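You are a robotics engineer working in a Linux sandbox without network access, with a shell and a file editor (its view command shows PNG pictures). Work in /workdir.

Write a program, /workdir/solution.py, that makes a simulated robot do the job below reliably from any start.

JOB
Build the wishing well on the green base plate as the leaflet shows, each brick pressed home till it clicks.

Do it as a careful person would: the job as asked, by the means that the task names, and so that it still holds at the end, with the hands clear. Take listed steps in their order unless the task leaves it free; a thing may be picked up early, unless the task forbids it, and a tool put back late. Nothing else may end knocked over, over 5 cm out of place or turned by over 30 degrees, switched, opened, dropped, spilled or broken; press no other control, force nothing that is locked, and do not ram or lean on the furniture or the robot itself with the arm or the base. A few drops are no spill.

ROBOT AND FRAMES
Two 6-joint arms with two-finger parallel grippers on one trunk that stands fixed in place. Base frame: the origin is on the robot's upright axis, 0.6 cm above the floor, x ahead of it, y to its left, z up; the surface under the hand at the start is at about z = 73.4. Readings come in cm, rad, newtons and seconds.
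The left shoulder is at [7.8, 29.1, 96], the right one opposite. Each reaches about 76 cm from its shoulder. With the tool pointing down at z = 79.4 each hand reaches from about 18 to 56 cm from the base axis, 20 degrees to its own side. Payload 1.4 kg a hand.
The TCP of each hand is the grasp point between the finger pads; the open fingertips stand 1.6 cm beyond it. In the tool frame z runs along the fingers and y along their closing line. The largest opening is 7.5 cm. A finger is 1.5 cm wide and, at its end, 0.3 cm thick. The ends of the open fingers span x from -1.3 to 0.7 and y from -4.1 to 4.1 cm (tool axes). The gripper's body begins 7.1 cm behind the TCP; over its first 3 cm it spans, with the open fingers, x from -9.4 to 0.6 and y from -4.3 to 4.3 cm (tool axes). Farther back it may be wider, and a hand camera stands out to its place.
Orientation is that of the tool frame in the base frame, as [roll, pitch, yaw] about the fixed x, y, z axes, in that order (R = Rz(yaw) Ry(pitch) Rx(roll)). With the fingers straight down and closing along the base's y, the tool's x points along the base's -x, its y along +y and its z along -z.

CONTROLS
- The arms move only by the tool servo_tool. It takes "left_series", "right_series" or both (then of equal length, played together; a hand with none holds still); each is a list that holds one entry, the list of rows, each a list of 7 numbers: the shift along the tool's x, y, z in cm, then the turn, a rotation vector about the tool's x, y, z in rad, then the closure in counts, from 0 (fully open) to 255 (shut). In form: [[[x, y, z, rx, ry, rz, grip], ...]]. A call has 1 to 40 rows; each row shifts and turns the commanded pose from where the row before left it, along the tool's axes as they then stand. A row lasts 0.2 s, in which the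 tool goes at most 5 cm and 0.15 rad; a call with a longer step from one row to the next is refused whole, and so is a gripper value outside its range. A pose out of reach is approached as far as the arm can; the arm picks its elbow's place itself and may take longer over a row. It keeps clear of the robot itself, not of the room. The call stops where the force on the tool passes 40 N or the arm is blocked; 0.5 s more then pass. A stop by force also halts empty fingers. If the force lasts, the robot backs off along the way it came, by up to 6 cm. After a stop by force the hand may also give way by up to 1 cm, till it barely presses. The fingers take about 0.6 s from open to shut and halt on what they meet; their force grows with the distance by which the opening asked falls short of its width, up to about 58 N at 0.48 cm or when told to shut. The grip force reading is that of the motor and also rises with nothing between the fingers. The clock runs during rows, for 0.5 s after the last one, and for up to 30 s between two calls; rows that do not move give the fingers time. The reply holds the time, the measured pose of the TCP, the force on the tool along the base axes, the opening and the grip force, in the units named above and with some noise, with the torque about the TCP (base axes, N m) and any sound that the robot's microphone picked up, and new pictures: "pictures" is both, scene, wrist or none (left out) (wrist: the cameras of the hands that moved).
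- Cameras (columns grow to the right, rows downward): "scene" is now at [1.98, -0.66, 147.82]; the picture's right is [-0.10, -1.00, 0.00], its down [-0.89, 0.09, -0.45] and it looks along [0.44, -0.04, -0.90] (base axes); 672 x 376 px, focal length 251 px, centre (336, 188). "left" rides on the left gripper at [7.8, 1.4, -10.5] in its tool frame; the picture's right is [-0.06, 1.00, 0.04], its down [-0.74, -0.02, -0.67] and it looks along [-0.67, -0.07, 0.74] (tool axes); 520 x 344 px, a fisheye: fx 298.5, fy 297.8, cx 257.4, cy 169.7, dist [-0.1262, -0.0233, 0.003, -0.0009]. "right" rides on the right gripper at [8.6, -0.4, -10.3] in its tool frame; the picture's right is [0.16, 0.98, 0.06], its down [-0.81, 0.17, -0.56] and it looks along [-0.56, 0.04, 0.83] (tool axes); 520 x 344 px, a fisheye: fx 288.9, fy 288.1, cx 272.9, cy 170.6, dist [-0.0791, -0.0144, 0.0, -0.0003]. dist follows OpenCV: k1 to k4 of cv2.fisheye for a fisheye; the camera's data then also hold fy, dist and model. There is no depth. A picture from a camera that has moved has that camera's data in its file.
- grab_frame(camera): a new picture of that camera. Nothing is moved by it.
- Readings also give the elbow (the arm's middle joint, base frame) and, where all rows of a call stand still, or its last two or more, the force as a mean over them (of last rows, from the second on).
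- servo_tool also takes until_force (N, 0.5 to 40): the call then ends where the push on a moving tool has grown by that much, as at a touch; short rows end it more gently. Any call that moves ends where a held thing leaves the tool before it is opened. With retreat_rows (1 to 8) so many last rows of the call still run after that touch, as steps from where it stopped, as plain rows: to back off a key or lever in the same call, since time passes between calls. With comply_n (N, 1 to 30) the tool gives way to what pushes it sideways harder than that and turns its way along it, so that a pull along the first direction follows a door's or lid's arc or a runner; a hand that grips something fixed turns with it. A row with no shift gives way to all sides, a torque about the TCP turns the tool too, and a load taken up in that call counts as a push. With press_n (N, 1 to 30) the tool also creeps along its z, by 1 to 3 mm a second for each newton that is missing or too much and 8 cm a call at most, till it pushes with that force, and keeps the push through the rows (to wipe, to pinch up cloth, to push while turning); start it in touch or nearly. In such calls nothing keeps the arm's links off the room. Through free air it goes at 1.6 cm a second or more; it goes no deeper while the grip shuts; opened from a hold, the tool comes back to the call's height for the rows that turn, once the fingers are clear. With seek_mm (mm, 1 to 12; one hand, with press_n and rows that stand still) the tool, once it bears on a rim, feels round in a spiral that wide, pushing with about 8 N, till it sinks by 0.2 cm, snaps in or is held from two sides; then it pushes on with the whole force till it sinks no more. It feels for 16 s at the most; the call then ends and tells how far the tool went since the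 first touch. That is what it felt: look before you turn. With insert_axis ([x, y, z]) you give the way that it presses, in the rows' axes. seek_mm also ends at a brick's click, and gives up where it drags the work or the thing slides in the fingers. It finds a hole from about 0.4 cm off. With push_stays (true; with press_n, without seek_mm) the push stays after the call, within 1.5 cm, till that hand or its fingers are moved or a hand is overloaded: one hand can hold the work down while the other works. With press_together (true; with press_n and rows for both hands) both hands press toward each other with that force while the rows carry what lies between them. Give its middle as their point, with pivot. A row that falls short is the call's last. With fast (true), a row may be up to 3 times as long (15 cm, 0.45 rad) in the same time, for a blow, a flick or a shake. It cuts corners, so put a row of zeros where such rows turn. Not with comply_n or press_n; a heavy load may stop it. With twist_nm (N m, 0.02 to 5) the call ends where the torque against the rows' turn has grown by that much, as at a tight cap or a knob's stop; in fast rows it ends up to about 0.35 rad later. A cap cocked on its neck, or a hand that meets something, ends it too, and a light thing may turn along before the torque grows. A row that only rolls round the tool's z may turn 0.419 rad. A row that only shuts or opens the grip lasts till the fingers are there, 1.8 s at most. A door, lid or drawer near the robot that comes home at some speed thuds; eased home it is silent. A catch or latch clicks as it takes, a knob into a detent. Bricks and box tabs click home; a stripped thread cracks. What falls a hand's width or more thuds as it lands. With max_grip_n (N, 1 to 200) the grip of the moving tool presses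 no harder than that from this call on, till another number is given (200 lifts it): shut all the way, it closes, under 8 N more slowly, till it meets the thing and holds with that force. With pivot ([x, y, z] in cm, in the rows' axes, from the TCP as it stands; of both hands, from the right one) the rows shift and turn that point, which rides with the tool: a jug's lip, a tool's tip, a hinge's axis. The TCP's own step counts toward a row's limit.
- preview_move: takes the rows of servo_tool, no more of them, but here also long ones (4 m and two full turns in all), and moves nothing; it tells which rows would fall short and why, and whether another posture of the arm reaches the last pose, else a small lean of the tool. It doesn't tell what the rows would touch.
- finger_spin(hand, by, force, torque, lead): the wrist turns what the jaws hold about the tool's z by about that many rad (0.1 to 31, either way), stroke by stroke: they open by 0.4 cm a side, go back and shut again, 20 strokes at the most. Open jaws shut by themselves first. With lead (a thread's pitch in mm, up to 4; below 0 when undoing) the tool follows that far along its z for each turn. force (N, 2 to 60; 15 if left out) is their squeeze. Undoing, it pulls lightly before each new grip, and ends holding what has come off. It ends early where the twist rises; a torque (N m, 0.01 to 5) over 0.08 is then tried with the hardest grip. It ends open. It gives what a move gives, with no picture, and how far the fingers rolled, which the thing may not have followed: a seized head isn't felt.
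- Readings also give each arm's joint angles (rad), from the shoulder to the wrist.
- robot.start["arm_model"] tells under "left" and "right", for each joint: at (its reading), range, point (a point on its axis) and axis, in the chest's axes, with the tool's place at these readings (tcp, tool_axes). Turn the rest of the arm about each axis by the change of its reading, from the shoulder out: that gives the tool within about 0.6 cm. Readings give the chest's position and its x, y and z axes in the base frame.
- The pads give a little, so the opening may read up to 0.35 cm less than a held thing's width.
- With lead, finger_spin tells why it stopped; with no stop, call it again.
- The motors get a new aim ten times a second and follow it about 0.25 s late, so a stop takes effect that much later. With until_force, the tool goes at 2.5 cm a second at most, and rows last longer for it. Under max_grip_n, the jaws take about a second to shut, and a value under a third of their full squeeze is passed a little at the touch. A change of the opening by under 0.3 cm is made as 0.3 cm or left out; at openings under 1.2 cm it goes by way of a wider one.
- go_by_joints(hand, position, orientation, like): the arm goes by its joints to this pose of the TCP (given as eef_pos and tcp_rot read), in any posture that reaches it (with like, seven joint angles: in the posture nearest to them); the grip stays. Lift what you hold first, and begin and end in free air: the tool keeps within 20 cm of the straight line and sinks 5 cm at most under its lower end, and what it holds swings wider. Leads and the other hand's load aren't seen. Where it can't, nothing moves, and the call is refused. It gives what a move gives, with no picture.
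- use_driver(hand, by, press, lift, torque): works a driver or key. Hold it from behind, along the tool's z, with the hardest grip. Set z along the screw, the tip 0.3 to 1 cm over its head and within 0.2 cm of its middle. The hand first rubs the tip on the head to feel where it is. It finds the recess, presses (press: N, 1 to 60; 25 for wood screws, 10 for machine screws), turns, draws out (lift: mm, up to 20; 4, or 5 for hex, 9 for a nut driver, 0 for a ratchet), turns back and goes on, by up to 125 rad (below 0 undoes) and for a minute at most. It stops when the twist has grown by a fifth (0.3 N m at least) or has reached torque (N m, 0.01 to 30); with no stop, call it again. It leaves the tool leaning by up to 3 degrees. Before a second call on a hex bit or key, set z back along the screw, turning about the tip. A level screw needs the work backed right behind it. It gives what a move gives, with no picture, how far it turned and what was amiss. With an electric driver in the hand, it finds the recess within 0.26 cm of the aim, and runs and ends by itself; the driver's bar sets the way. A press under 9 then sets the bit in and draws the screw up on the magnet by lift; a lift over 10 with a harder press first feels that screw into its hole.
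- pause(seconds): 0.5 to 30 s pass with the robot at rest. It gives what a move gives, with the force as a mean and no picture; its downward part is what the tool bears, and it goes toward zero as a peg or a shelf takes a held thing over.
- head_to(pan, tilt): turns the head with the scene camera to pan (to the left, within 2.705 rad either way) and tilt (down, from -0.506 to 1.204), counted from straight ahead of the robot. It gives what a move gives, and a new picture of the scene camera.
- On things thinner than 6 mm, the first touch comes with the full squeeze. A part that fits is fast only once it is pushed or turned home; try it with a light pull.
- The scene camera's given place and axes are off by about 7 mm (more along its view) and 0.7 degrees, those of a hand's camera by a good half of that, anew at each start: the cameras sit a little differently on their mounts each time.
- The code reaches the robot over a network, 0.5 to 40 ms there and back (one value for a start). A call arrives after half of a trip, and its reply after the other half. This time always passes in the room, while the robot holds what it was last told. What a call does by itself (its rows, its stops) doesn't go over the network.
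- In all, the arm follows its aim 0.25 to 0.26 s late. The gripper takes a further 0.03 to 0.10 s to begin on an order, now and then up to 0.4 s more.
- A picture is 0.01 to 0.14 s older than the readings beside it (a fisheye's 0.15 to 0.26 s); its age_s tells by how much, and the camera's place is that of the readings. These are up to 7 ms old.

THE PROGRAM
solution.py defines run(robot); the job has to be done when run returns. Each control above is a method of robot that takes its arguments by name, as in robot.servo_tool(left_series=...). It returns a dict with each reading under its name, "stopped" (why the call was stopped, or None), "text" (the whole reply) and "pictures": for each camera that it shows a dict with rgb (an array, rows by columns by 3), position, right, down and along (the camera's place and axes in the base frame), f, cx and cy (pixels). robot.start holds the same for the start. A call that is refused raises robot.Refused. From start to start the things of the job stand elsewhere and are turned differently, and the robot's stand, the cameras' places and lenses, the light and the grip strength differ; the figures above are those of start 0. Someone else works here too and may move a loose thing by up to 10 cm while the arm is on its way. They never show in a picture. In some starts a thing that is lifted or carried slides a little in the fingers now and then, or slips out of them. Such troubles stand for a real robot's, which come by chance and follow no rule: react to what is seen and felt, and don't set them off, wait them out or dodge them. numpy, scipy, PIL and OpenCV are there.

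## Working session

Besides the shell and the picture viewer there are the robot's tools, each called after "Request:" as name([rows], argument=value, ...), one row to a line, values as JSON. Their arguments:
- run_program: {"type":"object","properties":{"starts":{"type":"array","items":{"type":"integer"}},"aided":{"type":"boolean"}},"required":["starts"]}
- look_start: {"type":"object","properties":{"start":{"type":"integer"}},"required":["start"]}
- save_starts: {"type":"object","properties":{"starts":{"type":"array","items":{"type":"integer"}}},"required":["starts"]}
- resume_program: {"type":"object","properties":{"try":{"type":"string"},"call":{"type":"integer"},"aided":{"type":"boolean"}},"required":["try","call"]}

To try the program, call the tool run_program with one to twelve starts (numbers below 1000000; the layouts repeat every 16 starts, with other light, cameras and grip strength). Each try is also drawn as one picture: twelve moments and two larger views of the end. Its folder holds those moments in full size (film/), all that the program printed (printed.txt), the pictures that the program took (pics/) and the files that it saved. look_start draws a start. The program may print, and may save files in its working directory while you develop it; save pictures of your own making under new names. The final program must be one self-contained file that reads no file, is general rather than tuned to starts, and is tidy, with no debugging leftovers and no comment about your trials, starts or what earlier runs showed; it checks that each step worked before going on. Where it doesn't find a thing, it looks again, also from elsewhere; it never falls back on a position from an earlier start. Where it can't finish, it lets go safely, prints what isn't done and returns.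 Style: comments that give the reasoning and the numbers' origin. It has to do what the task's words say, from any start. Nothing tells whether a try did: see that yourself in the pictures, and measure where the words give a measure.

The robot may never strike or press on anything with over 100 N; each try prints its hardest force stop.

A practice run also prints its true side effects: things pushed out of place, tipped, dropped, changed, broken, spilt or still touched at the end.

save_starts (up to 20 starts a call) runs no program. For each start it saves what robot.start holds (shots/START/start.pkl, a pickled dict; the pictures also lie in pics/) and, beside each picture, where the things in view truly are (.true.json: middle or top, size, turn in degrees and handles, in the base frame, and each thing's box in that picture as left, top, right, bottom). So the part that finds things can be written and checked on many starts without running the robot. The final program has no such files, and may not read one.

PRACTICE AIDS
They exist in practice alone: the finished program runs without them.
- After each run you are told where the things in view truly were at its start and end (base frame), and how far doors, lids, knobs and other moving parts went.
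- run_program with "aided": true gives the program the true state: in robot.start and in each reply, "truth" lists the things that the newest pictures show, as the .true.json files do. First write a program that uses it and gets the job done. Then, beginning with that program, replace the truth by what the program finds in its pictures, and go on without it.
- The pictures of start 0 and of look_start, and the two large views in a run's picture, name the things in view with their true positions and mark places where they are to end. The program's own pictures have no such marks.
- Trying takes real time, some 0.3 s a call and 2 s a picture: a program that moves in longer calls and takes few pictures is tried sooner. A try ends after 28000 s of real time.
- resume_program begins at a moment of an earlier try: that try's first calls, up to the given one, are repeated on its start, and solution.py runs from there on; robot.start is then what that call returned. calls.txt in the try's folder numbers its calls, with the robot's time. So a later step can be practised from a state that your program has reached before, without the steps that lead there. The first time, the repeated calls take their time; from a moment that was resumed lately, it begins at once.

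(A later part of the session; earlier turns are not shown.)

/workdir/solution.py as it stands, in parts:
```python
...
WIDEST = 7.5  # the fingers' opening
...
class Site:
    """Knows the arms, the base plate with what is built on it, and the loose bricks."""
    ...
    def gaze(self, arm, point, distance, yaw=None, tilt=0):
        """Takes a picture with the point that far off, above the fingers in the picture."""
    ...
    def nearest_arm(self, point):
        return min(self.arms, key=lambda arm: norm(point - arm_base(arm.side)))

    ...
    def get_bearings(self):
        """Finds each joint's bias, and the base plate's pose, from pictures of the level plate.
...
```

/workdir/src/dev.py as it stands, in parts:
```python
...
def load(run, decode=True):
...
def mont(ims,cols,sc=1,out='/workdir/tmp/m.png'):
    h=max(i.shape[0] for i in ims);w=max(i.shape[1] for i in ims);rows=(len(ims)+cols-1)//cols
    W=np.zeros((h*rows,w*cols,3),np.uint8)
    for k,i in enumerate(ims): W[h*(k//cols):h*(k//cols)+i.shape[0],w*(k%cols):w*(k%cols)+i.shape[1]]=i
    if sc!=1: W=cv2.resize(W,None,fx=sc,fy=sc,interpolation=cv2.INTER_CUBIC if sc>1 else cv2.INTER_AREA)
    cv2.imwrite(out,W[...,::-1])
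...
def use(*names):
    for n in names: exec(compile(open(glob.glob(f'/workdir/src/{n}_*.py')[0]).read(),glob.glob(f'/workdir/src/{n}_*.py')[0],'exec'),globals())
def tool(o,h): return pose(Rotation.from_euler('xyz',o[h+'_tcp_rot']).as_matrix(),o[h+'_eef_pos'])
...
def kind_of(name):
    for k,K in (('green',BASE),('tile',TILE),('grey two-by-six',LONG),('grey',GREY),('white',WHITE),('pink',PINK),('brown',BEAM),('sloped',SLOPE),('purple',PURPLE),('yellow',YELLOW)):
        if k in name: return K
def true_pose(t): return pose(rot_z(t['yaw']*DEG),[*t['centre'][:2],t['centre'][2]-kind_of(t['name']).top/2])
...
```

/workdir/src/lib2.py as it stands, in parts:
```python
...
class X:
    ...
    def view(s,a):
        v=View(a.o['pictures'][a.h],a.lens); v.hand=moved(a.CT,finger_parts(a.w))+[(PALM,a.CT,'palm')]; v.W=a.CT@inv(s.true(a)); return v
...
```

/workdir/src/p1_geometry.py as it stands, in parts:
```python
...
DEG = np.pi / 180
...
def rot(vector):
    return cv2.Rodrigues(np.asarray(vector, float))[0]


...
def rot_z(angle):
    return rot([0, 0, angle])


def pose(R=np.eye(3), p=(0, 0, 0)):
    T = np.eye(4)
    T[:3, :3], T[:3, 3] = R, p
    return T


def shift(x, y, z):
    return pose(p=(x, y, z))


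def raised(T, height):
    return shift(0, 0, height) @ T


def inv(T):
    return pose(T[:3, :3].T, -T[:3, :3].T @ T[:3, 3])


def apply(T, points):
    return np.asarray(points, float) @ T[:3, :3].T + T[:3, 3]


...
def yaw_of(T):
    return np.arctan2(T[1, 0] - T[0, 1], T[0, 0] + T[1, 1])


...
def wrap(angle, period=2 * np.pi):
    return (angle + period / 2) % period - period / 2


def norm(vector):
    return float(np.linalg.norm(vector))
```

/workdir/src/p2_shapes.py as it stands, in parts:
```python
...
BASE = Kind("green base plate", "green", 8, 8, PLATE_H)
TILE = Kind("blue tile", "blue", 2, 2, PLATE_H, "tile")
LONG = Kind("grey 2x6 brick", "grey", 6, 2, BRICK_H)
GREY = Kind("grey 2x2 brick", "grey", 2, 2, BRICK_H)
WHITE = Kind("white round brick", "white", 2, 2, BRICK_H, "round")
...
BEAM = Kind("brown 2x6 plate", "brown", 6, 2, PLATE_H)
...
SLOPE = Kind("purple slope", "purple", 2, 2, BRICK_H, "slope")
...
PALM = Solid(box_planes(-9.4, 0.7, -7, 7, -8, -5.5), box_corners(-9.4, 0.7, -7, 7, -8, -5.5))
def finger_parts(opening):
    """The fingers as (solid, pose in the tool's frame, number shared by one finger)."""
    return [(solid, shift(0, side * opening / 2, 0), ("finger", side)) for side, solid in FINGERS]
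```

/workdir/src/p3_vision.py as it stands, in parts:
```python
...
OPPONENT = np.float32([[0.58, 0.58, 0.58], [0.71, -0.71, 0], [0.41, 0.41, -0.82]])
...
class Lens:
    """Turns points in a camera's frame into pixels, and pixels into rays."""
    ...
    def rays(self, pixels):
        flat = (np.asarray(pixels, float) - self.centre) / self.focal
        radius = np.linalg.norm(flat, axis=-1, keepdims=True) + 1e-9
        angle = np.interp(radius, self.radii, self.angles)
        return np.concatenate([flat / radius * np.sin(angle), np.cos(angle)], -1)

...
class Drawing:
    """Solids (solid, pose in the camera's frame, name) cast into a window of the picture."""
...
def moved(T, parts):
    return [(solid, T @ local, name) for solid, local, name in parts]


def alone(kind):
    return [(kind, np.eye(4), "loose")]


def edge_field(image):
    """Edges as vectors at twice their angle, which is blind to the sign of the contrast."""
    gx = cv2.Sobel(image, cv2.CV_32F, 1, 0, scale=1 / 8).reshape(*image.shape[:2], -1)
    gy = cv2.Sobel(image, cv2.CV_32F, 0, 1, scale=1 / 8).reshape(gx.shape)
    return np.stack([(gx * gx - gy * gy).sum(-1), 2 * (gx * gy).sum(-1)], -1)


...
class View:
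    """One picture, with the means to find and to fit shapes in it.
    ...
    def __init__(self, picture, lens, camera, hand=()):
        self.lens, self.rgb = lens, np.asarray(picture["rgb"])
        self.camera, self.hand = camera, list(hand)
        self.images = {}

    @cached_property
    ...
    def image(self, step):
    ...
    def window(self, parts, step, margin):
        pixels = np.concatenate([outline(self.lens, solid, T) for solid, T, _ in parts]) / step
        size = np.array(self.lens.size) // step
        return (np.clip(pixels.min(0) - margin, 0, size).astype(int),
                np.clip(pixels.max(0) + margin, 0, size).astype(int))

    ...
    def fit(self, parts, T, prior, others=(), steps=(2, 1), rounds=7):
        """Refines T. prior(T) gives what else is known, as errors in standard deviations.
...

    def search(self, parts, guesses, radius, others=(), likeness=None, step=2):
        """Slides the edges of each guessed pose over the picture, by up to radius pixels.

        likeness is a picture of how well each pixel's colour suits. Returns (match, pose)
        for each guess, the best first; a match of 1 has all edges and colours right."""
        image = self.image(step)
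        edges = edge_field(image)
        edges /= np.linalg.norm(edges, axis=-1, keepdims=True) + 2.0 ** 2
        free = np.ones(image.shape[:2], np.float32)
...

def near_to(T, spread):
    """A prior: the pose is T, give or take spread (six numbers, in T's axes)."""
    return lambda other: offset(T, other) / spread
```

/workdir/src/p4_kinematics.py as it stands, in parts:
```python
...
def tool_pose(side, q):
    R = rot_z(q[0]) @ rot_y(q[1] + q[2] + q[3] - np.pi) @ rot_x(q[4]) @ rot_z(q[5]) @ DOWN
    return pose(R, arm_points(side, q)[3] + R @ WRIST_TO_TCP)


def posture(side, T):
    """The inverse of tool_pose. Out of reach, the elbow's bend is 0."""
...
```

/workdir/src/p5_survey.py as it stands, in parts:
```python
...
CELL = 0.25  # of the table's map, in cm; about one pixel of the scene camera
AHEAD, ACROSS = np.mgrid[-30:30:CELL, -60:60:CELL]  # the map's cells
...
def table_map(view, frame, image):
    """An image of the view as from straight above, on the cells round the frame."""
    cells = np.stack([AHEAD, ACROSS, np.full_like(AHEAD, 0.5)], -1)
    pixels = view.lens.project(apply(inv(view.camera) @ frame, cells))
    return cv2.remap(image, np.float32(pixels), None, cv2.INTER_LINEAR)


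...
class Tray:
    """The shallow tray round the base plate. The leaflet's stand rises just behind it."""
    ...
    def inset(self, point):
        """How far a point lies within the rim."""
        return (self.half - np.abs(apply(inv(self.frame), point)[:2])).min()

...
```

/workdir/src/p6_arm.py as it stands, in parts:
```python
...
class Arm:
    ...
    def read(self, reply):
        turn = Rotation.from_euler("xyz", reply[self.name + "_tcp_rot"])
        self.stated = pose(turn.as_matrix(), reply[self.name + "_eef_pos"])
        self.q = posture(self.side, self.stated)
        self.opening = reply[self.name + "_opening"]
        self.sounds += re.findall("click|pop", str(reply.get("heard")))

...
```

View /workdir/tmp/m.png

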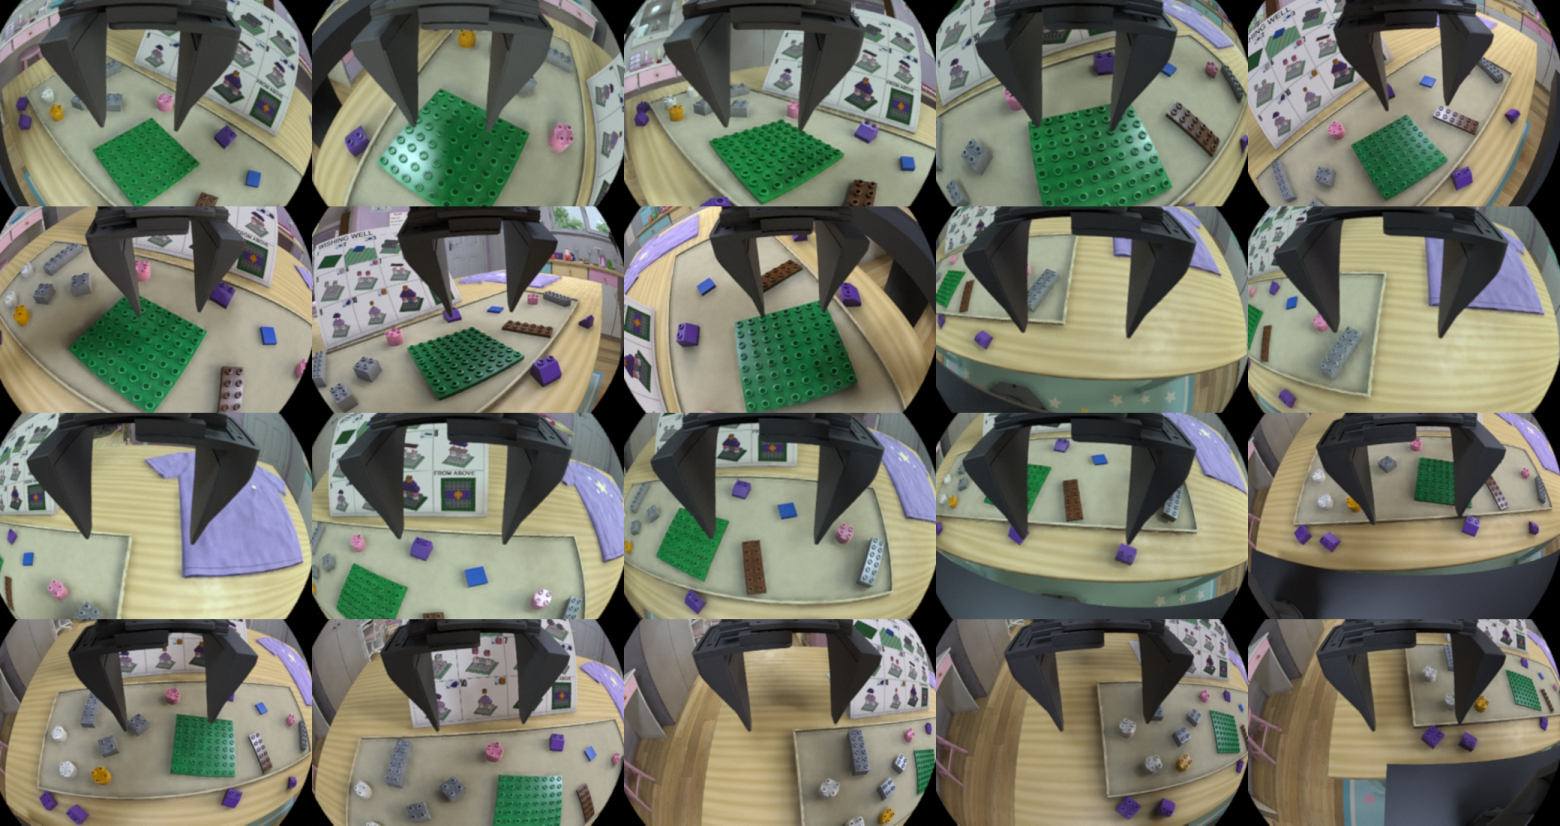

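```bash
cd /workdir && python - <<'E'
p='/workdir/src/p3_vision.py'; s=open(p).read()
a=s.index('    def search(self'); b=s.index('def near_to')
s=s[:a]+'''    def edges(self, step):
        """The picture's edges; all from about 2 grey levels a pixel on count alike."""
        if step not in self.fields:
            field = edge_field(self.image(step) if step > 1 else
                               cv2.GaussianBlur(self.image(1), (0, 0), 0.8))
            free = cv2.resize(self.free, field.shape[1::-1], interpolation=cv2.INTER_AREA)
            self.fields[step] = field * (free / (np.linalg.norm(field, axis=-1) + 4))[..., None]
        return self.fields[step]

    def search(self, kind, T, reach):
        """Slides the edges of a brick at T over the picture, by up to reach (cm).

        Returns the best match (1 with all edges in place) and the pose that has it."""
        distance, parts = norm(T[:3, 3]), moved(T, alone(kind))
        step = 1 if distance > 24 else 2
        low, high = self.window(parts, step, 3)
        if (high - low < 8).any():
            return 0.0, T
        label = Drawing(self.lens, step, (*low, *high), parts).label
        if np.count_nonzero(label) < 30:
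            return 0.0, T
        label[label == 10], label[label == 12] = 1, 11  # a rim is like the top, a bore all dark
        masks = np.float32(label[..., None] == np.unique(label))
        lines = edge_field(cv2.GaussianBlur(masks, (0, 0), 0.9))
        r = int(reach / distance * self.lens.focal[0] / step) + 1
        field = cv2.copyMakeBorder(self.edges(step), r, r, r, r, cv2.BORDER_CONSTANT)
        match = cv2.matchTemplate(field[low[1]:high[1] + 2 * r, low[0]:high[0] + 2 * r],
                                  lines / (np.linalg.norm(lines, axis=-1).sum() + 1e-6),
                                  cv2.TM_CCORR)
        row, col = np.unravel_index(match.argmax(), match.shape)
        middle = (low + high) / 2 * step
        before, after = self.lens.rays([middle, middle + np.array([col - r, row - r]) * step])
        return float(match[row, col]), pose(rot(np.cross(before, after))) @ T


'''+s[b:]
s=s.replace("        self.images = {}\n","        self.images, self.fields = {}, {}\n")
open(p,'w').write(s)
E
cat > src/p7_find.py <<'E'
# --------------------------------------------------------------------------------------
# Finding loose bricks in a hand's picture
# --------------------------------------------------------------------------------------

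class Brick:
    def __init__(self, kind, T, match=0.0):
        self.kind, self.pose, self.match = kind, T, match

    @property
    def middle(self):
        return apply(self.pose, [0, 0, self.kind.height / 2])


def busy_spots(view, tray, wanted):
    """Places with edges of all directions close together, as studs and corners have them.

    The rim and the wood's grain run one way only, and so drop out."""
    field = view.edges(1)
    frame = raised(tray.frame, 1.0)
    flat = table_map(view, frame, np.dstack([field, np.linalg.norm(field, axis=-1)]))
    flat = cv2.GaussianBlur(flat, (0, 0), 1.3 / CELL)
    busy = flat[..., 2] - np.hypot(flat[..., 0], flat[..., 1])
    while busy.max() > 0.1:
        peak = np.unravel_index(busy.argmax(), busy.shape)
        point = apply(frame, [AHEAD[peak], ACROSS[peak], 0.5])
        if wanted(point):
            yield point, busy.max()
        busy[np.hypot(AHEAD - AHEAD[peak], ACROSS - ACROSS[peak]) < 3.2] = 0


def resting(kind, R, point, ground):
    """The pose of a brick, turned by R, that rests on the ground with its middle over a point."""
    T = pose(R, point - R @ [0, 0, kind.height / 2])
    return raised(T, ground - apply(T, kind.corners)[:, 2].min())


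def match_near(view, kind, T, reach):
    """Searches round T (base frame). Returns the match, and the pose shifted along the ground."""
    match, seen = view.search(kind, inv(view.camera) @ T, reach)
    eye, before = view.camera[:3, 3], Brick(kind, T).middle
    ray = Brick(kind, view.camera @ seen).middle - eye
    return match, shift(*eye + ray * (before - eye)[2] / min(ray[2], -1) - before) @ T


def silhouette(view, kind, T):
    label = Drawing(view.lens, 1, (0, 0, *view.lens.size), moved(T, alone(kind))).label
    return cv2.erode(np.uint8(label > 0), np.ones((3, 3))) > 0


def colour_of(view, mask):
    """A patch's brightness against its surroundings, its hue (degrees) and its chroma.

    Glare only ever whitens, so the darker and the more colourful pixels are the ones to go by."""
    around = cv2.dilate(np.uint8(mask), np.ones((25, 25))) > cv2.dilate(np.uint8(mask), np.ones((9, 9)))
    tone, ground = (np.log(np.float32(view.rgb[zone]) + 12) @ OPPONENT.T
                    for zone in (mask & (view.free > 0), around))
    strength = tone[:, 1:] @ np.median(tone[:, 1:], axis=0)
    red, yellow = tone[strength >= np.percentile(strength, 60), 1:].mean(0)
    return (np.percentile(tone[:, 0], 35) - np.percentile(ground[:, 0], 70),
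            np.arctan2(yellow, red) / DEG, np.hypot(red, yellow))


E
cat >> src/dev.py <<'E'
def log(*a): print(*a)
def fmt(d): return '[%4.1f %4.1f %4.1f|%4.1f %4.1f %4.1f]'%(*d[:3]*10,*np.degrees(d[3:]))
def useall(): use(*sorted(f.split('/')[-1].split('_')[0] for f in glob.glob('/workdir/src/p*_*.py')))
def states(run):
    f=open(run+'/state.pkl','rb'); S={}
    while True:
        try: e=pickle.load(f)
        except Exception: return S
        S[e['n']]=e
_lens={}
def mkview(o,st,key=None):
    h=st['arm']; p=dict(o['pictures'][h])
    if p['rgb'].ndim<3: p['rgb']=cv2.imdecode(p['rgb'],1)
    lens=_lens.setdefault((p['f'],p['cx']),None) or Lens(p); _lens[p['f'],p['cx']]=lens
    s=1 if h=='left' else -1; T=tool_pose(s,posture(s,tool(o,h))+st['bias'])
    return View(p,lens,T@st['mount'],moved(inv(st['mount']),finger_parts(o[h+'_opening'])+[(PALM,np.eye(4),'palm')]))
def mktray(st):
    t=Tray.__new__(Tray); t.frame,t.half=st['tray']; return t
E
cat > tmp/det.py <<'E'
exec(open('src/dev.py').read()); useall()
out=[]
for run in sys.argv[1:]:
    L=load(run,False); S=states(run)
    for n,st in list(S.items())[8:]:
        t0=time.time(); o=L[n][3]; v=mkview(o,st); tray=mktray(st)
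        P0=[true_pose(t) for e in L[:n+1] for t in e[3].get('truth',[]) if 'green' in t['name']][-1]; d=st['plate'][:3,3]-P0[:3,3]
        tr=[Brick(kind_of(t['name']),shift(*d)@true_pose(t)) for t in o['truth'] if kind_of(t['name']) not in (None,BASE)]
        def wanted(p):
            r=p-v.camera[:3,3]
            return norm(r)<44 and -r[2]>.5*norm(r) and np.abs(apply(inv(st['plate']),p)[:2]).max()>7.5 and tray.inset(p)>-16 and apply(inv(tray.frame),p)[0]<tray.half[0] and p[0]>18
        sp=list(busy_spots(v,tray,wanted))
        for p,busy in sp:
            near=min(tr,key=lambda b:norm((b.middle-p)[:2]),default=None)
            for K in (TILE,LONG,GREY,WHITE,BEAM,SLOPE):
                m,T=max((match_near(v,K,resting(K,rot_z(a),p,tray.ground(p)),3.5 if K.half[0]>2 else 1.8) for a in np.arange(0,K.period-.01,(7.5 if K.half[0]>2 else 15)*DEG)),key=lambda e:e[0])
                if m<.2: continue
                X0=inv(v.camera)@T; X,g=v.fit(alone(K),X0,near_to(X0,[1,1,.4,.01,.01,.2]),v.hand,steps=(1,),rounds=6)
                m2=v.search(K,X,0)[0]; sil=silhouette(v,K,X)
                if (sil*v.free).sum()<20: continue
                b=Brick(K,v.camera@X); t=min(tr,key=lambda t:norm((t.middle-b.middle)[:2]))
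                ok=norm((t.middle-b.middle)[:2])<1.5 and (t.kind.form,t.kind.half,t.kind.height)==(K.form,K.half,K.height) and abs(wrap(yaw_of(t.pose)-yaw_of(b.pose),K.period))<.1
                out.append((run,n,K.name,t.kind.name if norm((t.middle-b.middle)[:2])<t.kind.half[0]+K.half[0] else None,ok,busy,m,m2,g,colour_of(v,sil),b.middle-t.middle,(sil*v.free).sum()/sil.sum()))
        print(n,len(sp),'%.1fs'%(time.time()-t0),end='; ')
pickle.dump(out,open('tmp/det.pkl','wb'))
print()
for K in (TILE,LONG,GREY,WHITE,BEAM,SLOPE):
    for tag,f in (('ok',lambda e:e[4] and e[11]>.95),('on other',lambda e:not e[4] and e[3]),('bg',lambda e:not e[3])):
        a=np.array([e[5:9] for e in out if e[2]==K.name and f(e)])
        if len(a): print('%-18s %-9s %3d'%(K.name,tag,len(a)),*[np.percentile(c,[0,50,100]) for c in a.T])
a=np.array([e[10] for e in out if e[4]]); print(a.mean(0),a.std(0))
E
export OMP_NUM_THREADS=1 OPENBLAS_NUM_THREADS=1; time python tmp/det.py runs/012_start8
```

```text
25 65 18.2s; 27 88 24.2s; 29 68 19.2s; 31 81 21.6s; 33 108 29.3s; 35 86 23.9s; 38 82 20.4s; 40 124 32.2s; 42 97 24.0s; 44 67 16.7s; 46 81 20.4s; 48 71 18.8s; 
blue tile          ok         21 [0.21 0.45 0.75] [0.26 0.87 0.91] [0.81 0.93 0.95] [19.71 33.4  62.85]
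blue tile          on other  343 [0.1  0.45 0.93] [0.21 0.46 0.89] [0.14 0.5  0.95] [-0.28  8.16 30.08]
blue tile          bg        542 [0.1  0.25 0.85] [0.2  0.31 0.75] [-0.02  0.3   0.85] [ 0.    4.02 20.23]
grey 2x6 brick     ok         31 [0.14 0.59 0.89] [0.24 0.42 0.62] [0.27 0.56 0.7 ] [11.67 34.3  57.13]
grey 2x6 brick     on other  466 [0.1  0.35 0.93] [0.2  0.3  0.69] [0.08 0.28 0.74] [-0.61 16.65 70.4 ]
grey 2x6 brick     bg        438 [0.1  0.22 0.86] [0.2  0.32 0.7 ] [0.14 0.31 0.67] [ 0.45 15.28 47.36]
grey 2x2 brick     ok         39 [0.24 0.6  0.89] [0.28 0.53 0.77] [0.47 0.62 0.79] [11.56 20.51 29.62]
grey 2x2 brick     on other  289 [0.1  0.45 0.93] [0.2  0.35 0.66] [0.12 0.39 0.81] [ 0.   11.48 55.16]
grey 2x2 brick     bg        354 [0.1  0.28 0.86] [0.2  0.25 0.66] [0.06 0.24 0.74] [-1.07  4.14 35.01]
white round brick  ok         37 [0.29 0.68 0.86] [0.22 0.57 0.7 ] [0.18 0.6  0.72] [ 0.92 15.92 40.04]
white round brick  on other  291 [0.1  0.47 0.93] [0.2  0.35 0.61] [0.06 0.37 0.62] [-1.45  7.7  29.51]
white round brick  bg        252 [0.1  0.28 0.85] [0.2  0.25 0.79] [0.03 0.24 0.73] [-1.1   2.68 36.28]
brown 2x6 plate    ok         49 [0.12 0.31 0.85] [0.27 0.54 0.76] [0.35 0.64 0.85] [ 9.65 37.54 71.35]
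brown 2x6 plate    on other  457 [0.1  0.37 0.93] [0.2  0.29 0.59] [0.09 0.28 0.69] [-2.55 13.14 52.14]
brown 2x6 plate    bg        463 [0.1  0.22 0.85] [0.2  0.32 0.67] [0.11 0.32 0.6 ] [-2.59 12.53 49.58]
purple slope       ok         39 [0.16 0.66 0.93] [0.31 0.69 0.81] [0.32 0.75 0.83] [ 6.22 30.53 46.57]
purple slope       on other  334 [0.1  0.42 0.93] [0.2  0.38 0.7 ] [0.18 0.4  0.81] [ 0.    9.38 49.5 ]
purple slope       bg        554 [0.1  0.24 0.85] [0.2  0.3  0.73] [0.07 0.28 0.8 ] [-1.16  4.31 26.24]
[-0.31  0.14 -0.19] [0.51 0.4  0.23]
real	4m29.378s
user	4m29.108s
sys	0m0.192s
```

```bash
cd /workdir && cat > tmp/a.py <<'E'
exec(open('src/dev.py').read()); useall()
run='runs/012_start8'; L=load(run,False); S=states(run); ims=[]
for n in (33,40):
    st=S[n]; v=mkview(L[n][3],st); tray=mktray(st); frame=raised(tray.frame,1)
    f=edge_field(cv2.GaussianBlur(v.image(1),(0,0),.8)); m=np.linalg.norm(f,axis=-1); print(np.percentile(m[v.free>0],[10,30,50,70,90]))
    ims.append(table_map(v,frame,v.rgb)[::-1,::-1])
    for k in (25,100):
        field=f*(v.free/(m+k))[...,None]
        flat = cv2.GaussianBlur(table_map(v, frame, np.dstack([field, np.linalg.norm(field, axis=-1)])), (0, 0), 1.3 / CELL)
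        busy = flat[..., 2] - np.hypot(flat[..., 0], flat[..., 1])
        ims.append(cv2.applyColorMap(np.uint8(np.clip(busy*500,0,255)),cv2.COLORMAP_JET)[::-1,::-1,::-1])
mont(ims,3)
E
export OMP_NUM_THREADS=1 OPENBLAS_NUM_THREADS=1; python tmp/a.py
```

```text
[  0.59   3.24  11.41  34.51 249.17]
[  0.76   4.    13.46  37.74 255.11]
```

View /workdir/tmp/m.png

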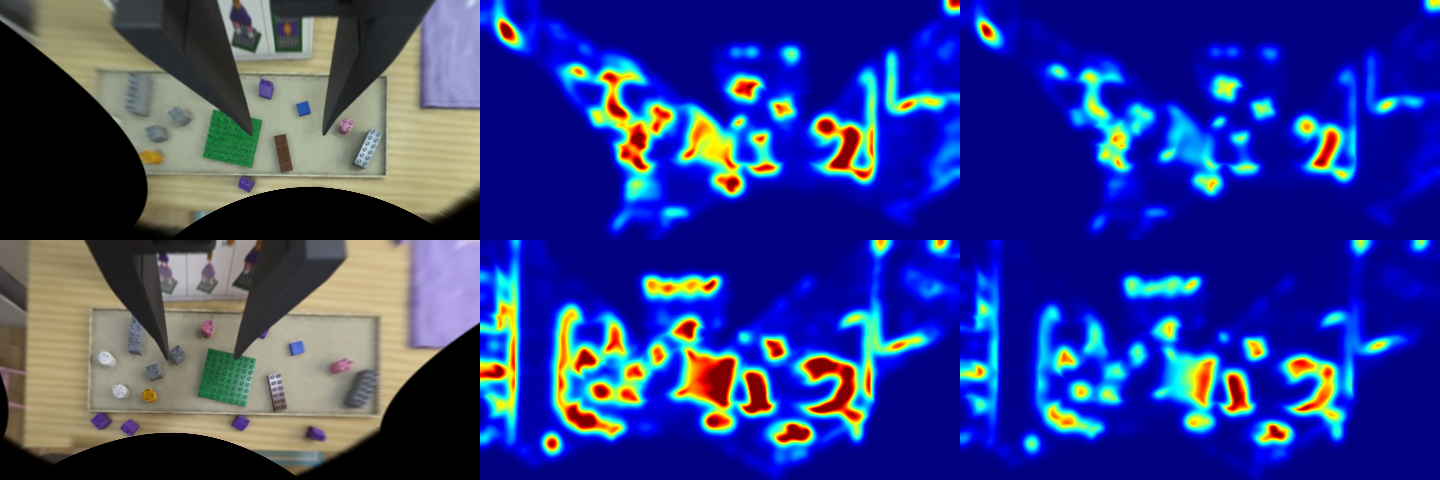

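```bash
cd /workdir && sed -i 's/(np.linalg.norm(field, axis=-1) + 4)/(np.linalg.norm(field, axis=-1) + 20)/; s/all from about 2 grey levels/all from about 5 grey levels/' src/p3_vision.py && cat > tmp/e5.py <<'E'

def run(robot):
    s=Site(robot)
    for i in range(3):
        try: s.get_bearings(); break
        except Trouble as e: log('trouble',e)
    hx,hy=s.tray.half; w=s.working[0].side
    for y in (26*w,0,-26*w):
        for x in (-hx+1,hx-9)[::1 if y else -1]:
            p=apply(s.tray.frame,[x,y,0]); a=s.nearest_arm(p); a.gap=WIDEST
            try: s.gaze(a,p,29,yaw_of(s.tray.frame),-10)
            except Trouble as e: log('trouble',e,p)
E
cat src/p[1-9]_*.py tmp/e5.py src/rec.py > solution.py
```

```text
(no output)
```

Request:
run_program(starts=[0,17,20,21,23,46,25], aided=true)

```text
start 0: the program ran to its end; ended at 93 s after 34 calls; force stops 0; side effects: none; picture: runs/013_start0/film.png
truly, at the start (base frame, cm): green base plate middle [39.9, -12.0, 74.4], turned 104.0 degrees; blue two-by-two building tile middle [46.9, -25.9, 74.2], turned 93.0 degrees; grey two-by-six brick middle [39.0, -46.3, 75.1], turned 16.0 degrees; grey two-by-six brick middle [39.0, 10.8, 75.1], turned -143.0 degrees; grey two-by-two brick middle [52.5, -23.0, 75.1], turned 155.0 degrees; grey two-by-two brick middle [42.6, 7.0, 75.1], turned 121.0 degrees; white round brick middle [49.4, -3.3, 75.1], turned -71.0 degrees; white round brick middle [23.6, 13.5, 74.6], turned 141.0 degrees; pink round brick middle [53.5, -30.9, 75.1], turned 161.0 degrees; pink round brick middle [31.0, 20.2, 75.1], turned 69.0 degrees; brown two-by-six building plate middle [34.7, -25.7, 74.4], turned 142.0 degrees; purple two-by-two brick middle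 [49.1, 11.2, 75.1], turned -43.0 degrees; purple two-by-two sloped brick middle [35.6, 0.2, 75.1], turned 19.0 degrees; purple two-by-two sloped brick middle [50.8, 17.6, 75.1], turned -24.0 degrees; purple two-by-two sloped brick middle [24.1, 26.2, 74.6], turned 130.0 degrees; purple two-by-two sloped brick middle [43.8, 31.9, 74.6], turned -135.0 degrees
truly, at the end (base frame, cm): green base plate middle [39.9, -12.0, 74.4], turned 104.0 degrees; blue two-by-two building tile middle [46.9, -25.9, 74.2], turned 93.0 degrees; grey two-by-six brick middle [39.0, -46.3, 75.1], turned 16.0 degrees; grey two-by-six brick middle [39.0, 10.8, 75.1], turned -143.0 degrees; grey two-by-two brick middle [52.5, -23.0, 75.1], turned 155.0 degrees; grey two-by-two brick middle [42.6, 7.0, 75.1], turned 121.0 degrees; white round brick middle [49.4, -3.3, 75.1], turned -71.0 degrees; white round brick middle [23.6, 13.5, 74.6], turned 141.0 degrees; pink round brick middle [53.5, -30.9, 75.1], turned 161.0 degrees; pink round brick middle [31.0, 20.2, 75.1], turned 69.0 degrees; brown two-by-six building plate middle [34.7, -25.7, 74.4], turned 142.0 degrees; purple two-by-two brick middle [49.1, 11.2, 75.1], turned -43.0 degrees; purple two-by-two sloped brick middle [35.6, 0.2, 75.1], turned 19.0 degrees; purple two-by-two sloped brick middle [50.8, 17.6, 75.1], turned -24.0 degrees; purple two-by-two sloped brick middle [24.1, 26.2, 74.6], turned 130.0 degrees; purple two-by-two sloped brick middle [43.8, 31.9, 74.6], turned -135.0 degrees

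start 17: the program ran to its end; ended at 97 s after 31 calls; force stops 0; side effects: none; picture: runs/013_start17/film.png
truly, at the start (base frame, cm): green base plate middle [49.9, -16.6, 75.6], turned 161.0 degrees; blue two-by-two building tile middle [52.4, -28.1, 75.3], turned -99.0 degrees; grey two-by-six brick middle [41.8, -46.5, 76.2], turned -71.0 degrees; grey two-by-six brick middle [58.8, 14.8, 76.2], turned -34.0 degrees; grey two-by-two brick middle [50.3, -4.2, 76.2], turned 159.0 degrees; grey two-by-two brick middle [48.2, -47.4, 76.2], turned -70.0 degrees; white round brick middle [48.9, 11.0, 76.2], turned 11.0 degrees; white round brick middle [42.0, 12.2, 76.2], turned -61.0 degrees; pink round brick middle [59.4, -0.2, 76.2], turned 122.0 degrees; pink round brick middle [58.8, -25.2, 76.2], turned 133.0 degrees; brown two-by-six building plate middle [39.6, -30.9, 75.6], turned -74.0 degrees; purple two-by-two brick middle [51.3, 18.9, 76.2], turned -53.0 degrees; purple two-by-two sloped brick middle [30.0, -29.0, 75.7], turned -54.0 degrees; purple two-by-two sloped brick middle [33.1, -4.8, 75.7], turned -151.0 degrees; purple two-by-two sloped brick middle [51.4, 26.9, 75.7], turned 68.0 degrees; purple two-by-two sloped brick middle [34.3, 25.9, 75.7], turned -153.0 degrees
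truly, at the end (base frame, cm): green base plate middle [49.9, -16.6, 75.6], turned 161.0 degrees; blue two-by-two building tile middle [52.4, -28.1, 75.3], turned -99.0 degrees; grey two-by-six brick middle [41.8, -46.5, 76.2], turned -71.0 degrees; grey two-by-six brick middle [58.8, 14.8, 76.2], turned -34.0 degrees; grey two-by-two brick middle [50.3, -4.2, 76.2], turned 159.0 degrees; grey two-by-two brick middle [48.2, -47.4, 76.2], turned -70.0 degrees; white round brick middle [48.9, 11.0, 76.2], turned 11.0 degrees; white round brick middle [42.0, 12.2, 76.2], turned -61.0 degrees; pink round brick middle [59.4, -0.2, 76.2], turned 122.0 degrees; pink round brick middle [58.8, -25.2, 76.2], turned 133.0 degrees; brown two-by-six building plate middle [39.6, -30.9, 75.6], turned -74.0 degrees; purple two-by-two brick middle [51.3, 18.9, 76.2], turned -53.0 degrees; purple two-by-two sloped brick middle [30.0, -29.0, 75.7], turned -54.0 degrees; purple two-by-two sloped brick middle [33.1, -4.8, 75.7], turned -151.0 degrees; purple two-by-two sloped brick middle [51.4, 26.9, 75.7], turned 68.0 degrees; purple two-by-two sloped brick middle [34.3, 25.9, 75.7], turned -153.0 degrees

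start 20: the program ran to its end; ended at 98 s after 31 calls; force stops 0; side effects: none; picture: runs/013_start20/film.png
truly, at the start (base frame, cm): green base plate middle [53.6, -14.9, 74.5], turned 99.0 degrees; blue two-by-two building tile middle [65.4, -23.2, 74.3], turned 12.0 degrees; grey two-by-six brick middle [66.0, -41.8, 75.1], turned -166.0 degrees; grey two-by-six brick middle [53.9, 32.3, 74.6], turned -107.0 degrees; grey two-by-two brick middle [47.3, -4.0, 75.1], turned -80.0 degrees; grey two-by-two brick middle [51.8, -44.6, 75.1], turned 112.0 degrees; white round brick middle [45.2, 18.3, 75.1], turned -57.0 degrees; white round brick middle [41.0, 32.0, 74.6], turned 35.0 degrees; pink round brick middle [60.6, -31.3, 75.1], turned -83.0 degrees; pink round brick middle [48.4, 13.4, 75.1], turned 70.0 degrees; brown two-by-six building plate middle [49.3, -32.2, 74.5], turned -73.0 degrees; purple two-by-two brick middle [64.6, -15.6, 75.1], turned -155.0 degrees; purple two-by-two sloped brick middle [57.4, -28.0, 75.1], turned 37.0 degrees; purple two-by-two sloped brick middle [59.8, 1.8, 75.1], turned -166.0 degrees; purple two-by-two sloped brick middle [46.3, 7.6, 75.1], turned -104.0 degrees; purple two-by-two sloped brick middle [63.2, 21.0, 75.1], turned 126.0 degrees
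truly, at the end (base frame, cm): green base plate middle [53.6, -14.9, 74.5], turned 99.0 degrees; blue two-by-two building tile middle [65.4, -23.2, 74.3], turned 12.0 degrees; grey two-by-six brick middle [66.0, -41.8, 75.1], turned -166.0 degrees; grey two-by-six brick middle [53.9, 32.3, 74.6], turned -107.0 degrees; grey two-by-two brick middle [47.3, -4.0, 75.1], turned -80.0 degrees; grey two-by-two brick middle [51.8, -44.6, 75.1], turned 112.0 degrees; white round brick middle [45.2, 18.3, 75.1], turned -57.0 degrees; white round brick middle [41.0, 32.0, 74.6], turned 35.0 degrees; pink round brick middle [60.6, -31.3, 75.1], turned -83.0 degrees; pink round brick middle [48.4, 13.4, 75.1], turned 70.0 degrees; brown two-by-six building plate middle [49.3, -32.2, 74.5], turned -73.0 degrees; purple two-by-two brick middle [64.6, -15.6, 75.1], turned -155.0 degrees; purple two-by-two sloped brick middle [57.4, -28.0, 75.1], turned 37.0 degrees; purple two-by-two sloped brick middle [59.8, 1.8, 75.1], turned -166.0 degrees; purple two-by-two sloped brick middle [46.3, 7.6, 75.1], turned -104.0 degrees; purple two-by-two sloped brick middle [63.2, 21.0, 75.1], turned 126.0 degrees

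start 21: the program ran to its end; ended at 98 s after 31 calls; force stops 0; side effects: none; picture: runs/013_start21/film.png
truly, at the start (base frame, cm): green base plate middle [48.7, -16.4, 74.3], turned 100.0 degrees; blue two-by-two building tile middle [47.0, -27.5, 74.1], turned -110.0 degrees; grey two-by-six brick middle [40.6, -45.2, 75.0], turned 98.0 degrees; grey two-by-six brick middle [61.9, 6.9, 75.0], turned 94.0 degrees; grey two-by-two brick middle [58.4, -4.1, 75.0], turned 158.0 degrees; grey two-by-two brick middle [48.8, -50.8, 75.0], turned 180.0 degrees; white round brick middle [39.5, 28.7, 74.5], turned 25.0 degrees; white round brick middle [60.1, -22.2, 75.0], turned 170.0 degrees; pink round brick middle [49.6, -40.1, 75.0], turned 38.0 degrees; pink round brick middle [58.6, 19.6, 75.0], turned -156.0 degrees; brown two-by-six building plate middle [41.0, -32.9, 74.3], turned -90.0 degrees; purple two-by-two brick middle [35.2, 13.3, 74.5], turned -73.0 degrees; purple two-by-two sloped brick middle [51.3, -0.3, 75.0], turned 25.0 degrees; purple two-by-two sloped brick middle [33.2, 3.2, 74.5], turned -165.0 degrees; purple two-by-two sloped brick middle [48.5, 17.6, 75.0], turned 76.0 degrees; purple two-by-two sloped brick middle [46.4, 10.9, 75.0], turned 12.0 degrees
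truly, at the end (base frame, cm): green base plate middle [48.7, -16.4, 74.3], turned 100.0 degrees; blue two-by-two building tile middle [47.0, -27.5, 74.1], turned -110.0 degrees; grey two-by-six brick middle [40.6, -45.2, 75.0], turned 98.0 degrees; grey two-by-six brick middle [61.9, 6.9, 75.0], turned 94.0 degrees; grey two-by-two brick middle [58.4, -4.1, 75.0], turned 158.0 degrees; grey two-by-two brick middle [48.8, -50.8, 75.0], turned 180.0 degrees; white round brick middle [39.5, 28.7, 74.5], turned 25.0 degrees; white round brick middle [60.1, -22.2, 75.0], turned 170.0 degrees; pink round brick middle [49.6, -40.1, 75.0], turned 38.0 degrees; pink round brick middle [58.6, 19.6, 75.0], turned -156.0 degrees; brown two-by-six building plate middle [41.0, -32.9, 74.3], turned -90.0 degrees; purple two-by-two brick middle [35.2, 13.3, 74.5], turned -73.0 degrees; purple two-by-two sloped brick middle [51.3, -0.3, 75.0], turned 25.0 degrees; purple two-by-two sloped brick middle [33.2, 3.2, 74.5], turned -165.0 degrees; purple two-by-two sloped brick middle [48.5, 17.6, 75.0], turned 76.0 degrees; purple two-by-two sloped brick middle [46.4, 10.9, 75.0], turned 12.0 degrees

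start 23: the program ran to its end; ended at 96 s after 31 calls; force stops 0; side effects: none; picture: runs/013_start23/film.png
truly, at the start (base frame, cm): green base plate middle [47.0, -15.1, 75.3], turned 22.0 degrees; blue two-by-two building tile middle [52.9, -29.3, 75.0], turned 84.0 degrees; grey two-by-six brick middle [37.2, -46.6, 75.9], turned 90.0 degrees; grey two-by-six brick middle [56.3, 25.7, 75.4], turned -1.0 degrees; grey two-by-two brick middle [44.4, 18.9, 75.9], turned 104.0 degrees; grey two-by-two brick middle [31.3, -42.1, 75.4], turned 13.0 degrees; white round brick middle [53.5, -42.1, 75.9], turned 14.0 degrees; white round brick middle [42.6, 9.0, 75.9], turned -51.0 degrees; pink round brick middle [61.4, 15.5, 75.9], turned 167.0 degrees; pink round brick middle [42.3, 0.4, 75.9], turned 111.0 degrees; brown two-by-six building plate middle [38.5, -32.0, 75.3], turned -84.0 degrees; purple two-by-two brick middle [43.1, 28.5, 75.4], turned -39.0 degrees; purple two-by-two sloped brick middle [50.8, -0.1, 75.9], turned -18.0 degrees; purple two-by-two sloped brick middle [63.3, 3.2, 75.9], turned -69.0 degrees; purple two-by-two sloped brick middle [44.3, -30.2, 75.9], turned 55.0 degrees; purple two-by-two sloped brick middle [36.9, 20.6, 75.4], turned -28.0 degrees
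truly, at the end (base frame, cm): green base plate middle [47.0, -15.1, 75.3], turned 22.0 degrees; blue two-by-two building tile middle [52.9, -29.3, 75.0], turned 84.0 degrees; grey two-by-six brick middle [37.2, -46.6, 75.9], turned 90.0 degrees; grey two-by-six brick middle [56.3, 25.7, 75.4], turned -1.0 degrees; grey two-by-two brick middle [44.4, 18.9, 75.9], turned 104.0 degrees; grey two-by-two brick middle [31.3, -42.1, 75.4], turned 13.0 degrees; white round brick middle [53.5, -42.1, 75.9], turned 14.0 degrees; white round brick middle [42.6, 9.0, 75.9], turned -51.0 degrees; pink round brick middle [61.4, 15.5, 75.9], turned 167.0 degrees; pink round brick middle [42.3, 0.4, 75.9], turned 111.0 degrees; brown two-by-six building plate middle [38.5, -32.0, 75.3], turned -84.0 degrees; purple two-by-two brick middle [43.1, 28.5, 75.4], turned -39.0 degrees; purple two-by-two sloped brick middle [50.8, -0.1, 75.9], turned -18.0 degrees; purple two-by-two sloped brick middle [63.3, 3.2, 75.9], turned -69.0 degrees; purple two-by-two sloped brick middle [44.3, -30.2, 75.9], turned 55.0 degrees; purple two-by-two sloped brick middle [36.9, 20.6, 75.4], turned -28.0 degrees

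start 46: the program ran to its end; ended at 100 s after 31 calls; force stops 0; side effects: none; picture: runs/013_start46/film.png
truly, at the start (base frame, cm): green base plate middle [51.7, -16.7, 74.3], turned 81.0 degrees; blue two-by-two building tile middle [66.0, -34.1, 74.1], turned 0.0 degrees; grey two-by-six brick middle [61.0, -47.4, 74.9], turned 92.0 degrees; grey two-by-six brick middle [50.9, 9.7, 74.9], turned -143.0 degrees; grey two-by-two brick middle [63.1, 1.3, 74.9], turned -152.0 degrees; grey two-by-two brick middle [49.7, -5.6, 74.9], turned 151.0 degrees; white round brick middle [39.5, 12.0, 74.4], turned 106.0 degrees; white round brick middle [61.6, 25.4, 74.4], turned 100.0 degrees; pink round brick middle [67.8, -7.6, 74.9], turned -141.0 degrees; pink round brick middle [68.5, 8.0, 74.9], turned -178.0 degrees; brown two-by-six building plate middle [47.9, -30.9, 74.3], turned -101.0 degrees; purple two-by-two brick middle [48.9, 14.5, 74.9], turned 108.0 degrees; purple two-by-two sloped brick middle [39.1, -40.1, 74.4], turned 115.0 degrees; purple two-by-two sloped brick middle [51.6, -50.9, 74.9], turned -165.0 degrees; purple two-by-two sloped brick middle [64.1, -25.5, 74.9], turned -145.0 degrees; purple two-by-two sloped brick middle [50.7, 24.3, 74.4], turned 127.0 degrees
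truly, at the end (base frame, cm): green base plate middle [51.7, -16.7, 74.3], turned 81.0 degrees; blue two-by-two building tile middle [66.0, -34.1, 74.1], turned 0.0 degrees; grey two-by-six brick middle [61.0, -47.4, 74.9], turned 92.0 degrees; grey two-by-six brick middle [50.9, 9.7, 74.9], turned -143.0 degrees; grey two-by-two brick middle [63.1, 1.3, 74.9], turned -152.0 degrees; grey two-by-two brick middle [49.7, -5.6, 74.9], turned 151.0 degrees; white round brick middle [39.5, 12.0, 74.4], turned 106.0 degrees; white round brick middle [61.6, 25.4, 74.4], turned 100.0 degrees; pink round brick middle [67.8, -7.6, 74.9], turned -141.0 degrees; pink round brick middle [68.5, 8.0, 74.9], turned -178.0 degrees; brown two-by-six building plate middle [47.9, -30.9, 74.3], turned -101.0 degrees; purple two-by-two brick middle [48.9, 14.5, 74.9], turned 108.0 degrees; purple two-by-two sloped brick middle [39.1, -40.1, 74.4], turned 115.0 degrees; purple two-by-two sloped brick middle [51.6, -50.9, 74.9], turned -165.0 degrees; purple two-by-two sloped brick middle [64.1, -25.5, 74.9], turned -145.0 degrees; purple two-by-two sloped brick middle [50.7, 24.3, 74.4], turned 127.0 degrees

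start 25: the program ran to its end; ended at 94 s after 35 calls; force stops 0; side effects: none; picture: runs/013_start25/film.png
truly, at the start (base frame, cm): green base plate middle [41.8, -11.8, 75.5], turned -79.0 degrees; blue two-by-two building tile middle [53.6, -21.5, 75.3], turned -54.0 degrees; grey two-by-six brick middle [47.7, -38.8, 76.1], turned -72.0 degrees; grey two-by-six brick middle [55.9, 15.7, 76.1], turned 41.0 degrees; grey two-by-two brick middle [53.1, -0.4, 76.1], turned -16.0 degrees; grey two-by-two brick middle [52.7, -29.9, 76.1], turned -179.0 degrees; white round brick middle [32.1, 27.0, 75.6], turned 177.0 degrees; white round brick middle [57.6, 30.5, 75.6], turned 156.0 degrees; pink round brick middle [45.2, -22.9, 76.1], turned 17.0 degrees; pink round brick middle [53.8, -6.8, 76.1], turned 173.0 degrees; brown two-by-six building plate middle [34.7, -26.8, 75.5], turned -109.0 degrees; purple two-by-two brick middle [33.6, -40.9, 76.1], turned -73.0 degrees; purple two-by-two sloped brick middle [39.7, 20.7, 76.1], turned 129.0 degrees; purple two-by-two sloped brick middle [30.9, 5.5, 75.6], turned -129.0 degrees; purple two-by-two sloped brick middle [46.4, 23.9, 76.1], turned 168.0 degrees; purple two-by-two sloped brick middle [30.5, 15.4, 75.6], turned 102.0 degrees
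truly, at the end (base frame, cm): green base plate middle [41.8, -11.8, 75.5], turned -79.0 degrees; blue two-by-two building tile middle [53.6, -21.5, 75.3], turned -54.0 degrees; grey two-by-six brick middle [47.7, -38.8, 76.1], turned -72.0 degrees; grey two-by-six brick middle [55.9, 15.7, 76.1], turned 41.0 degrees; grey two-by-two brick middle [53.1, -0.4, 76.1], turned -16.0 degrees; grey two-by-two brick middle [52.7, -29.9, 76.1], turned -179.0 degrees; white round brick middle [32.1, 27.0, 75.6], turned 177.0 degrees; white round brick middle [57.6, 30.5, 75.6], turned 156.0 degrees; pink round brick middle [45.2, -22.9, 76.1], turned 17.0 degrees; pink round brick middle [53.8, -6.8, 76.1], turned 173.0 degrees; brown two-by-six building plate middle [34.7, -26.8, 75.5], turned -109.0 degrees; purple two-by-two brick middle [33.6, -40.9, 76.1], turned -73.0 degrees; purple two-by-two sloped brick middle [39.7, 20.7, 76.1], turned 129.0 degrees; purple two-by-two sloped brick middle [30.9, 5.5, 75.6], turned -129.0 degrees; purple two-by-two sloped brick middle [46.4, 23.9, 76.1], turned 168.0 degrees; purple two-by-two sloped brick middle [30.5, 15.4, 75.6], turned 102.0 degrees
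```

```bash
cd /workdir; grep -hE "bearings|trouble|share|END|!" runs/013_*/exp.txt | cut -c1-150; export OMP_NUM_THREADS=1 OPENBLAS_NUM_THREADS=1; sed -i 's/while busy.max() > 0.1:/while busy.max() > 0.14:/' src/p7_find.py; sed -i "s/norm(r)<44 and -r\[2\]>.5/norm(r)<38 and -r[2]>.6/; s#open('tmp/det.pkl','wb')#open('tmp/det%s.pkl'%sys.argv[1][-1],'wb')#" tmp/det.py; (python tmp/det.py runs/013_start{0,17,20,21} > tmp/o1 &  python tmp/det.py runs/013_start{23,25,46} runs/012_start8 > tmp/o2; wait); cat tmp/o1
```

```text
 21 bearings [ 40.43 -11.28  73.47   0.26] [ 1.5  0.2  1.1 -0.1 -0.  -3.2  1.3 -0.4  0.9 -3.3 -0.2  1.6] cost 9.506835304459377 worst 1.47217265318590
 34 END sim 93 s cpu 5 s real 93 s
  6 trouble there is no place to look from
 12 trouble there is no place to look from
 18 trouble there is no place to look from
 31 END sim 97 s cpu 3 s real 91 s
  6 trouble there is no place to look from
 12 trouble there is no place to look from
 18 trouble there is no place to look from
 31 END sim 98 s cpu 3 s real 94 s
  6 trouble there is no place to look from
 12 trouble there is no place to look from
 18 trouble there is no place to look from
 31 END sim 98 s cpu 3 s real 92 s
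  6 trouble there is no place to look from
 12    well share 0.78
 12 trouble there is no place to look from
 18 trouble there is no place to look from
 31 END sim 96 s cpu 3 s real 96 s
 22 bearings [ 41.45 -12.14  74.79   0.17] [ 0.2  0.1  1.  -0.1 -0.8  0.7 -1.3 -0.8  1.5  0.2  0.4 -4.1] cost 9.827493739336248 worst 1.86341216250799
 35 END sim 94 s cpu 5 s real 91 s
  6 trouble there is no place to look from
 12 trouble there is no place to look from
 18 trouble there is no place to look from
 31 END sim 100 s cpu 3 s real 92 s
23 30 9.2s; 25 43 13.0s; 27 42 12.8s; 29 38 11.6s; 32 52 15.8s; 34 45 15.7s; 31 36 11.5s; 31 32 11.2s; 31 36 10.8s; 
blue tile          ok          7 [0.21 0.36 0.58] [0.61 0.81 0.86] [0.9  0.91 0.94] [47.86 49.   62.29]
blue tile          on other  175 [0.14 0.4  0.78] [0.2  0.41 0.82] [0.1  0.44 0.92] [ 1.61  9.52 69.09]
blue tile          bg        143 [0.14 0.31 0.76] [0.2  0.33 0.68] [0.14 0.33 0.74] [ 2.07  7.47 25.76]
grey 2x6 brick     ok         30 [0.16 0.54 0.76] [0.31 0.41 0.69] [0.34 0.59 0.75] [19.6  36.39 69.42]
grey 2x6 brick     on other  198 [0.14 0.32 0.78] [0.2  0.26 0.64] [0.12 0.25 0.7 ] [ 4.28 25.68 70.96]
grey 2x6 brick     bg         88 [0.14 0.32 0.74] [0.2  0.27 0.46] [0.12 0.28 0.54] [ 0.28 20.99 38.82]
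grey 2x2 brick     ok         22 [0.22 0.5  0.76] [0.22 0.43 0.67] [0.2  0.63 0.71] [ 7.84 20.1  46.41]
grey 2x2 brick     on other  143 [0.14 0.42 0.78] [0.2  0.33 0.67] [0.14 0.39 0.81] [ 2.13 16.09 57.25]
grey 2x2 brick     bg         69 [0.14 0.33 0.76] [0.2  0.25 0.55] [0.15 0.25 0.55] [ 1.28  9.33 28.79]
white round brick  ok         14 [0.28 0.46 0.74] [0.26 0.5  0.72] [0.2  0.56 0.82] [ 2.   20.77 43.77]
white round brick  on other  139 [0.16 0.44 0.78] [0.2  0.33 0.59] [0.15 0.37 0.71] [ 1.   11.17 45.02]
white round brick  bg         46 [0.14 0.28 0.76] [0.2  0.26 0.78] [0.12 0.26 0.81] [-0.46  6.55 39.6 ]
brown 2x6 plate    ok         17 [0.15 0.43 0.76] [0.24 0.53 0.67] [0.45 0.69 0.79] [ 9.58 51.57 70.29]
brown 2x6 plate    on other  215 [0.14 0.36 0.78] [0.2  0.28 0.75] [0.12 0.28 0.7 ] [-1.64 23.36 57.38]
brown 2x6 plate    bg         98 [0.14 0.28 0.76] [0.2 0.3 0.5] [0.19 0.31 0.51] [ 0.   19.19 49.22]
purple slope       ok         18 [0.14 0.48 0.61] [0.43 0.6  0.76] [0.52 0.74 0.78] [24.07 37.61 54.66]
purple slope       on other  175 [0.14 0.37 0.78] [0.2  0.34 0.65] [0.15 0.36 0.69] [ 1.88 13.18 42.34]
purple slope       bg        121 [0.14 0.32 0.76] [0.2  0.27 0.57] [0.16 0.27 0.55] [ 1.7   9.73 37.69]
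[-0.21  0.14 -0.09] [0.57 0.36 0.33]
```

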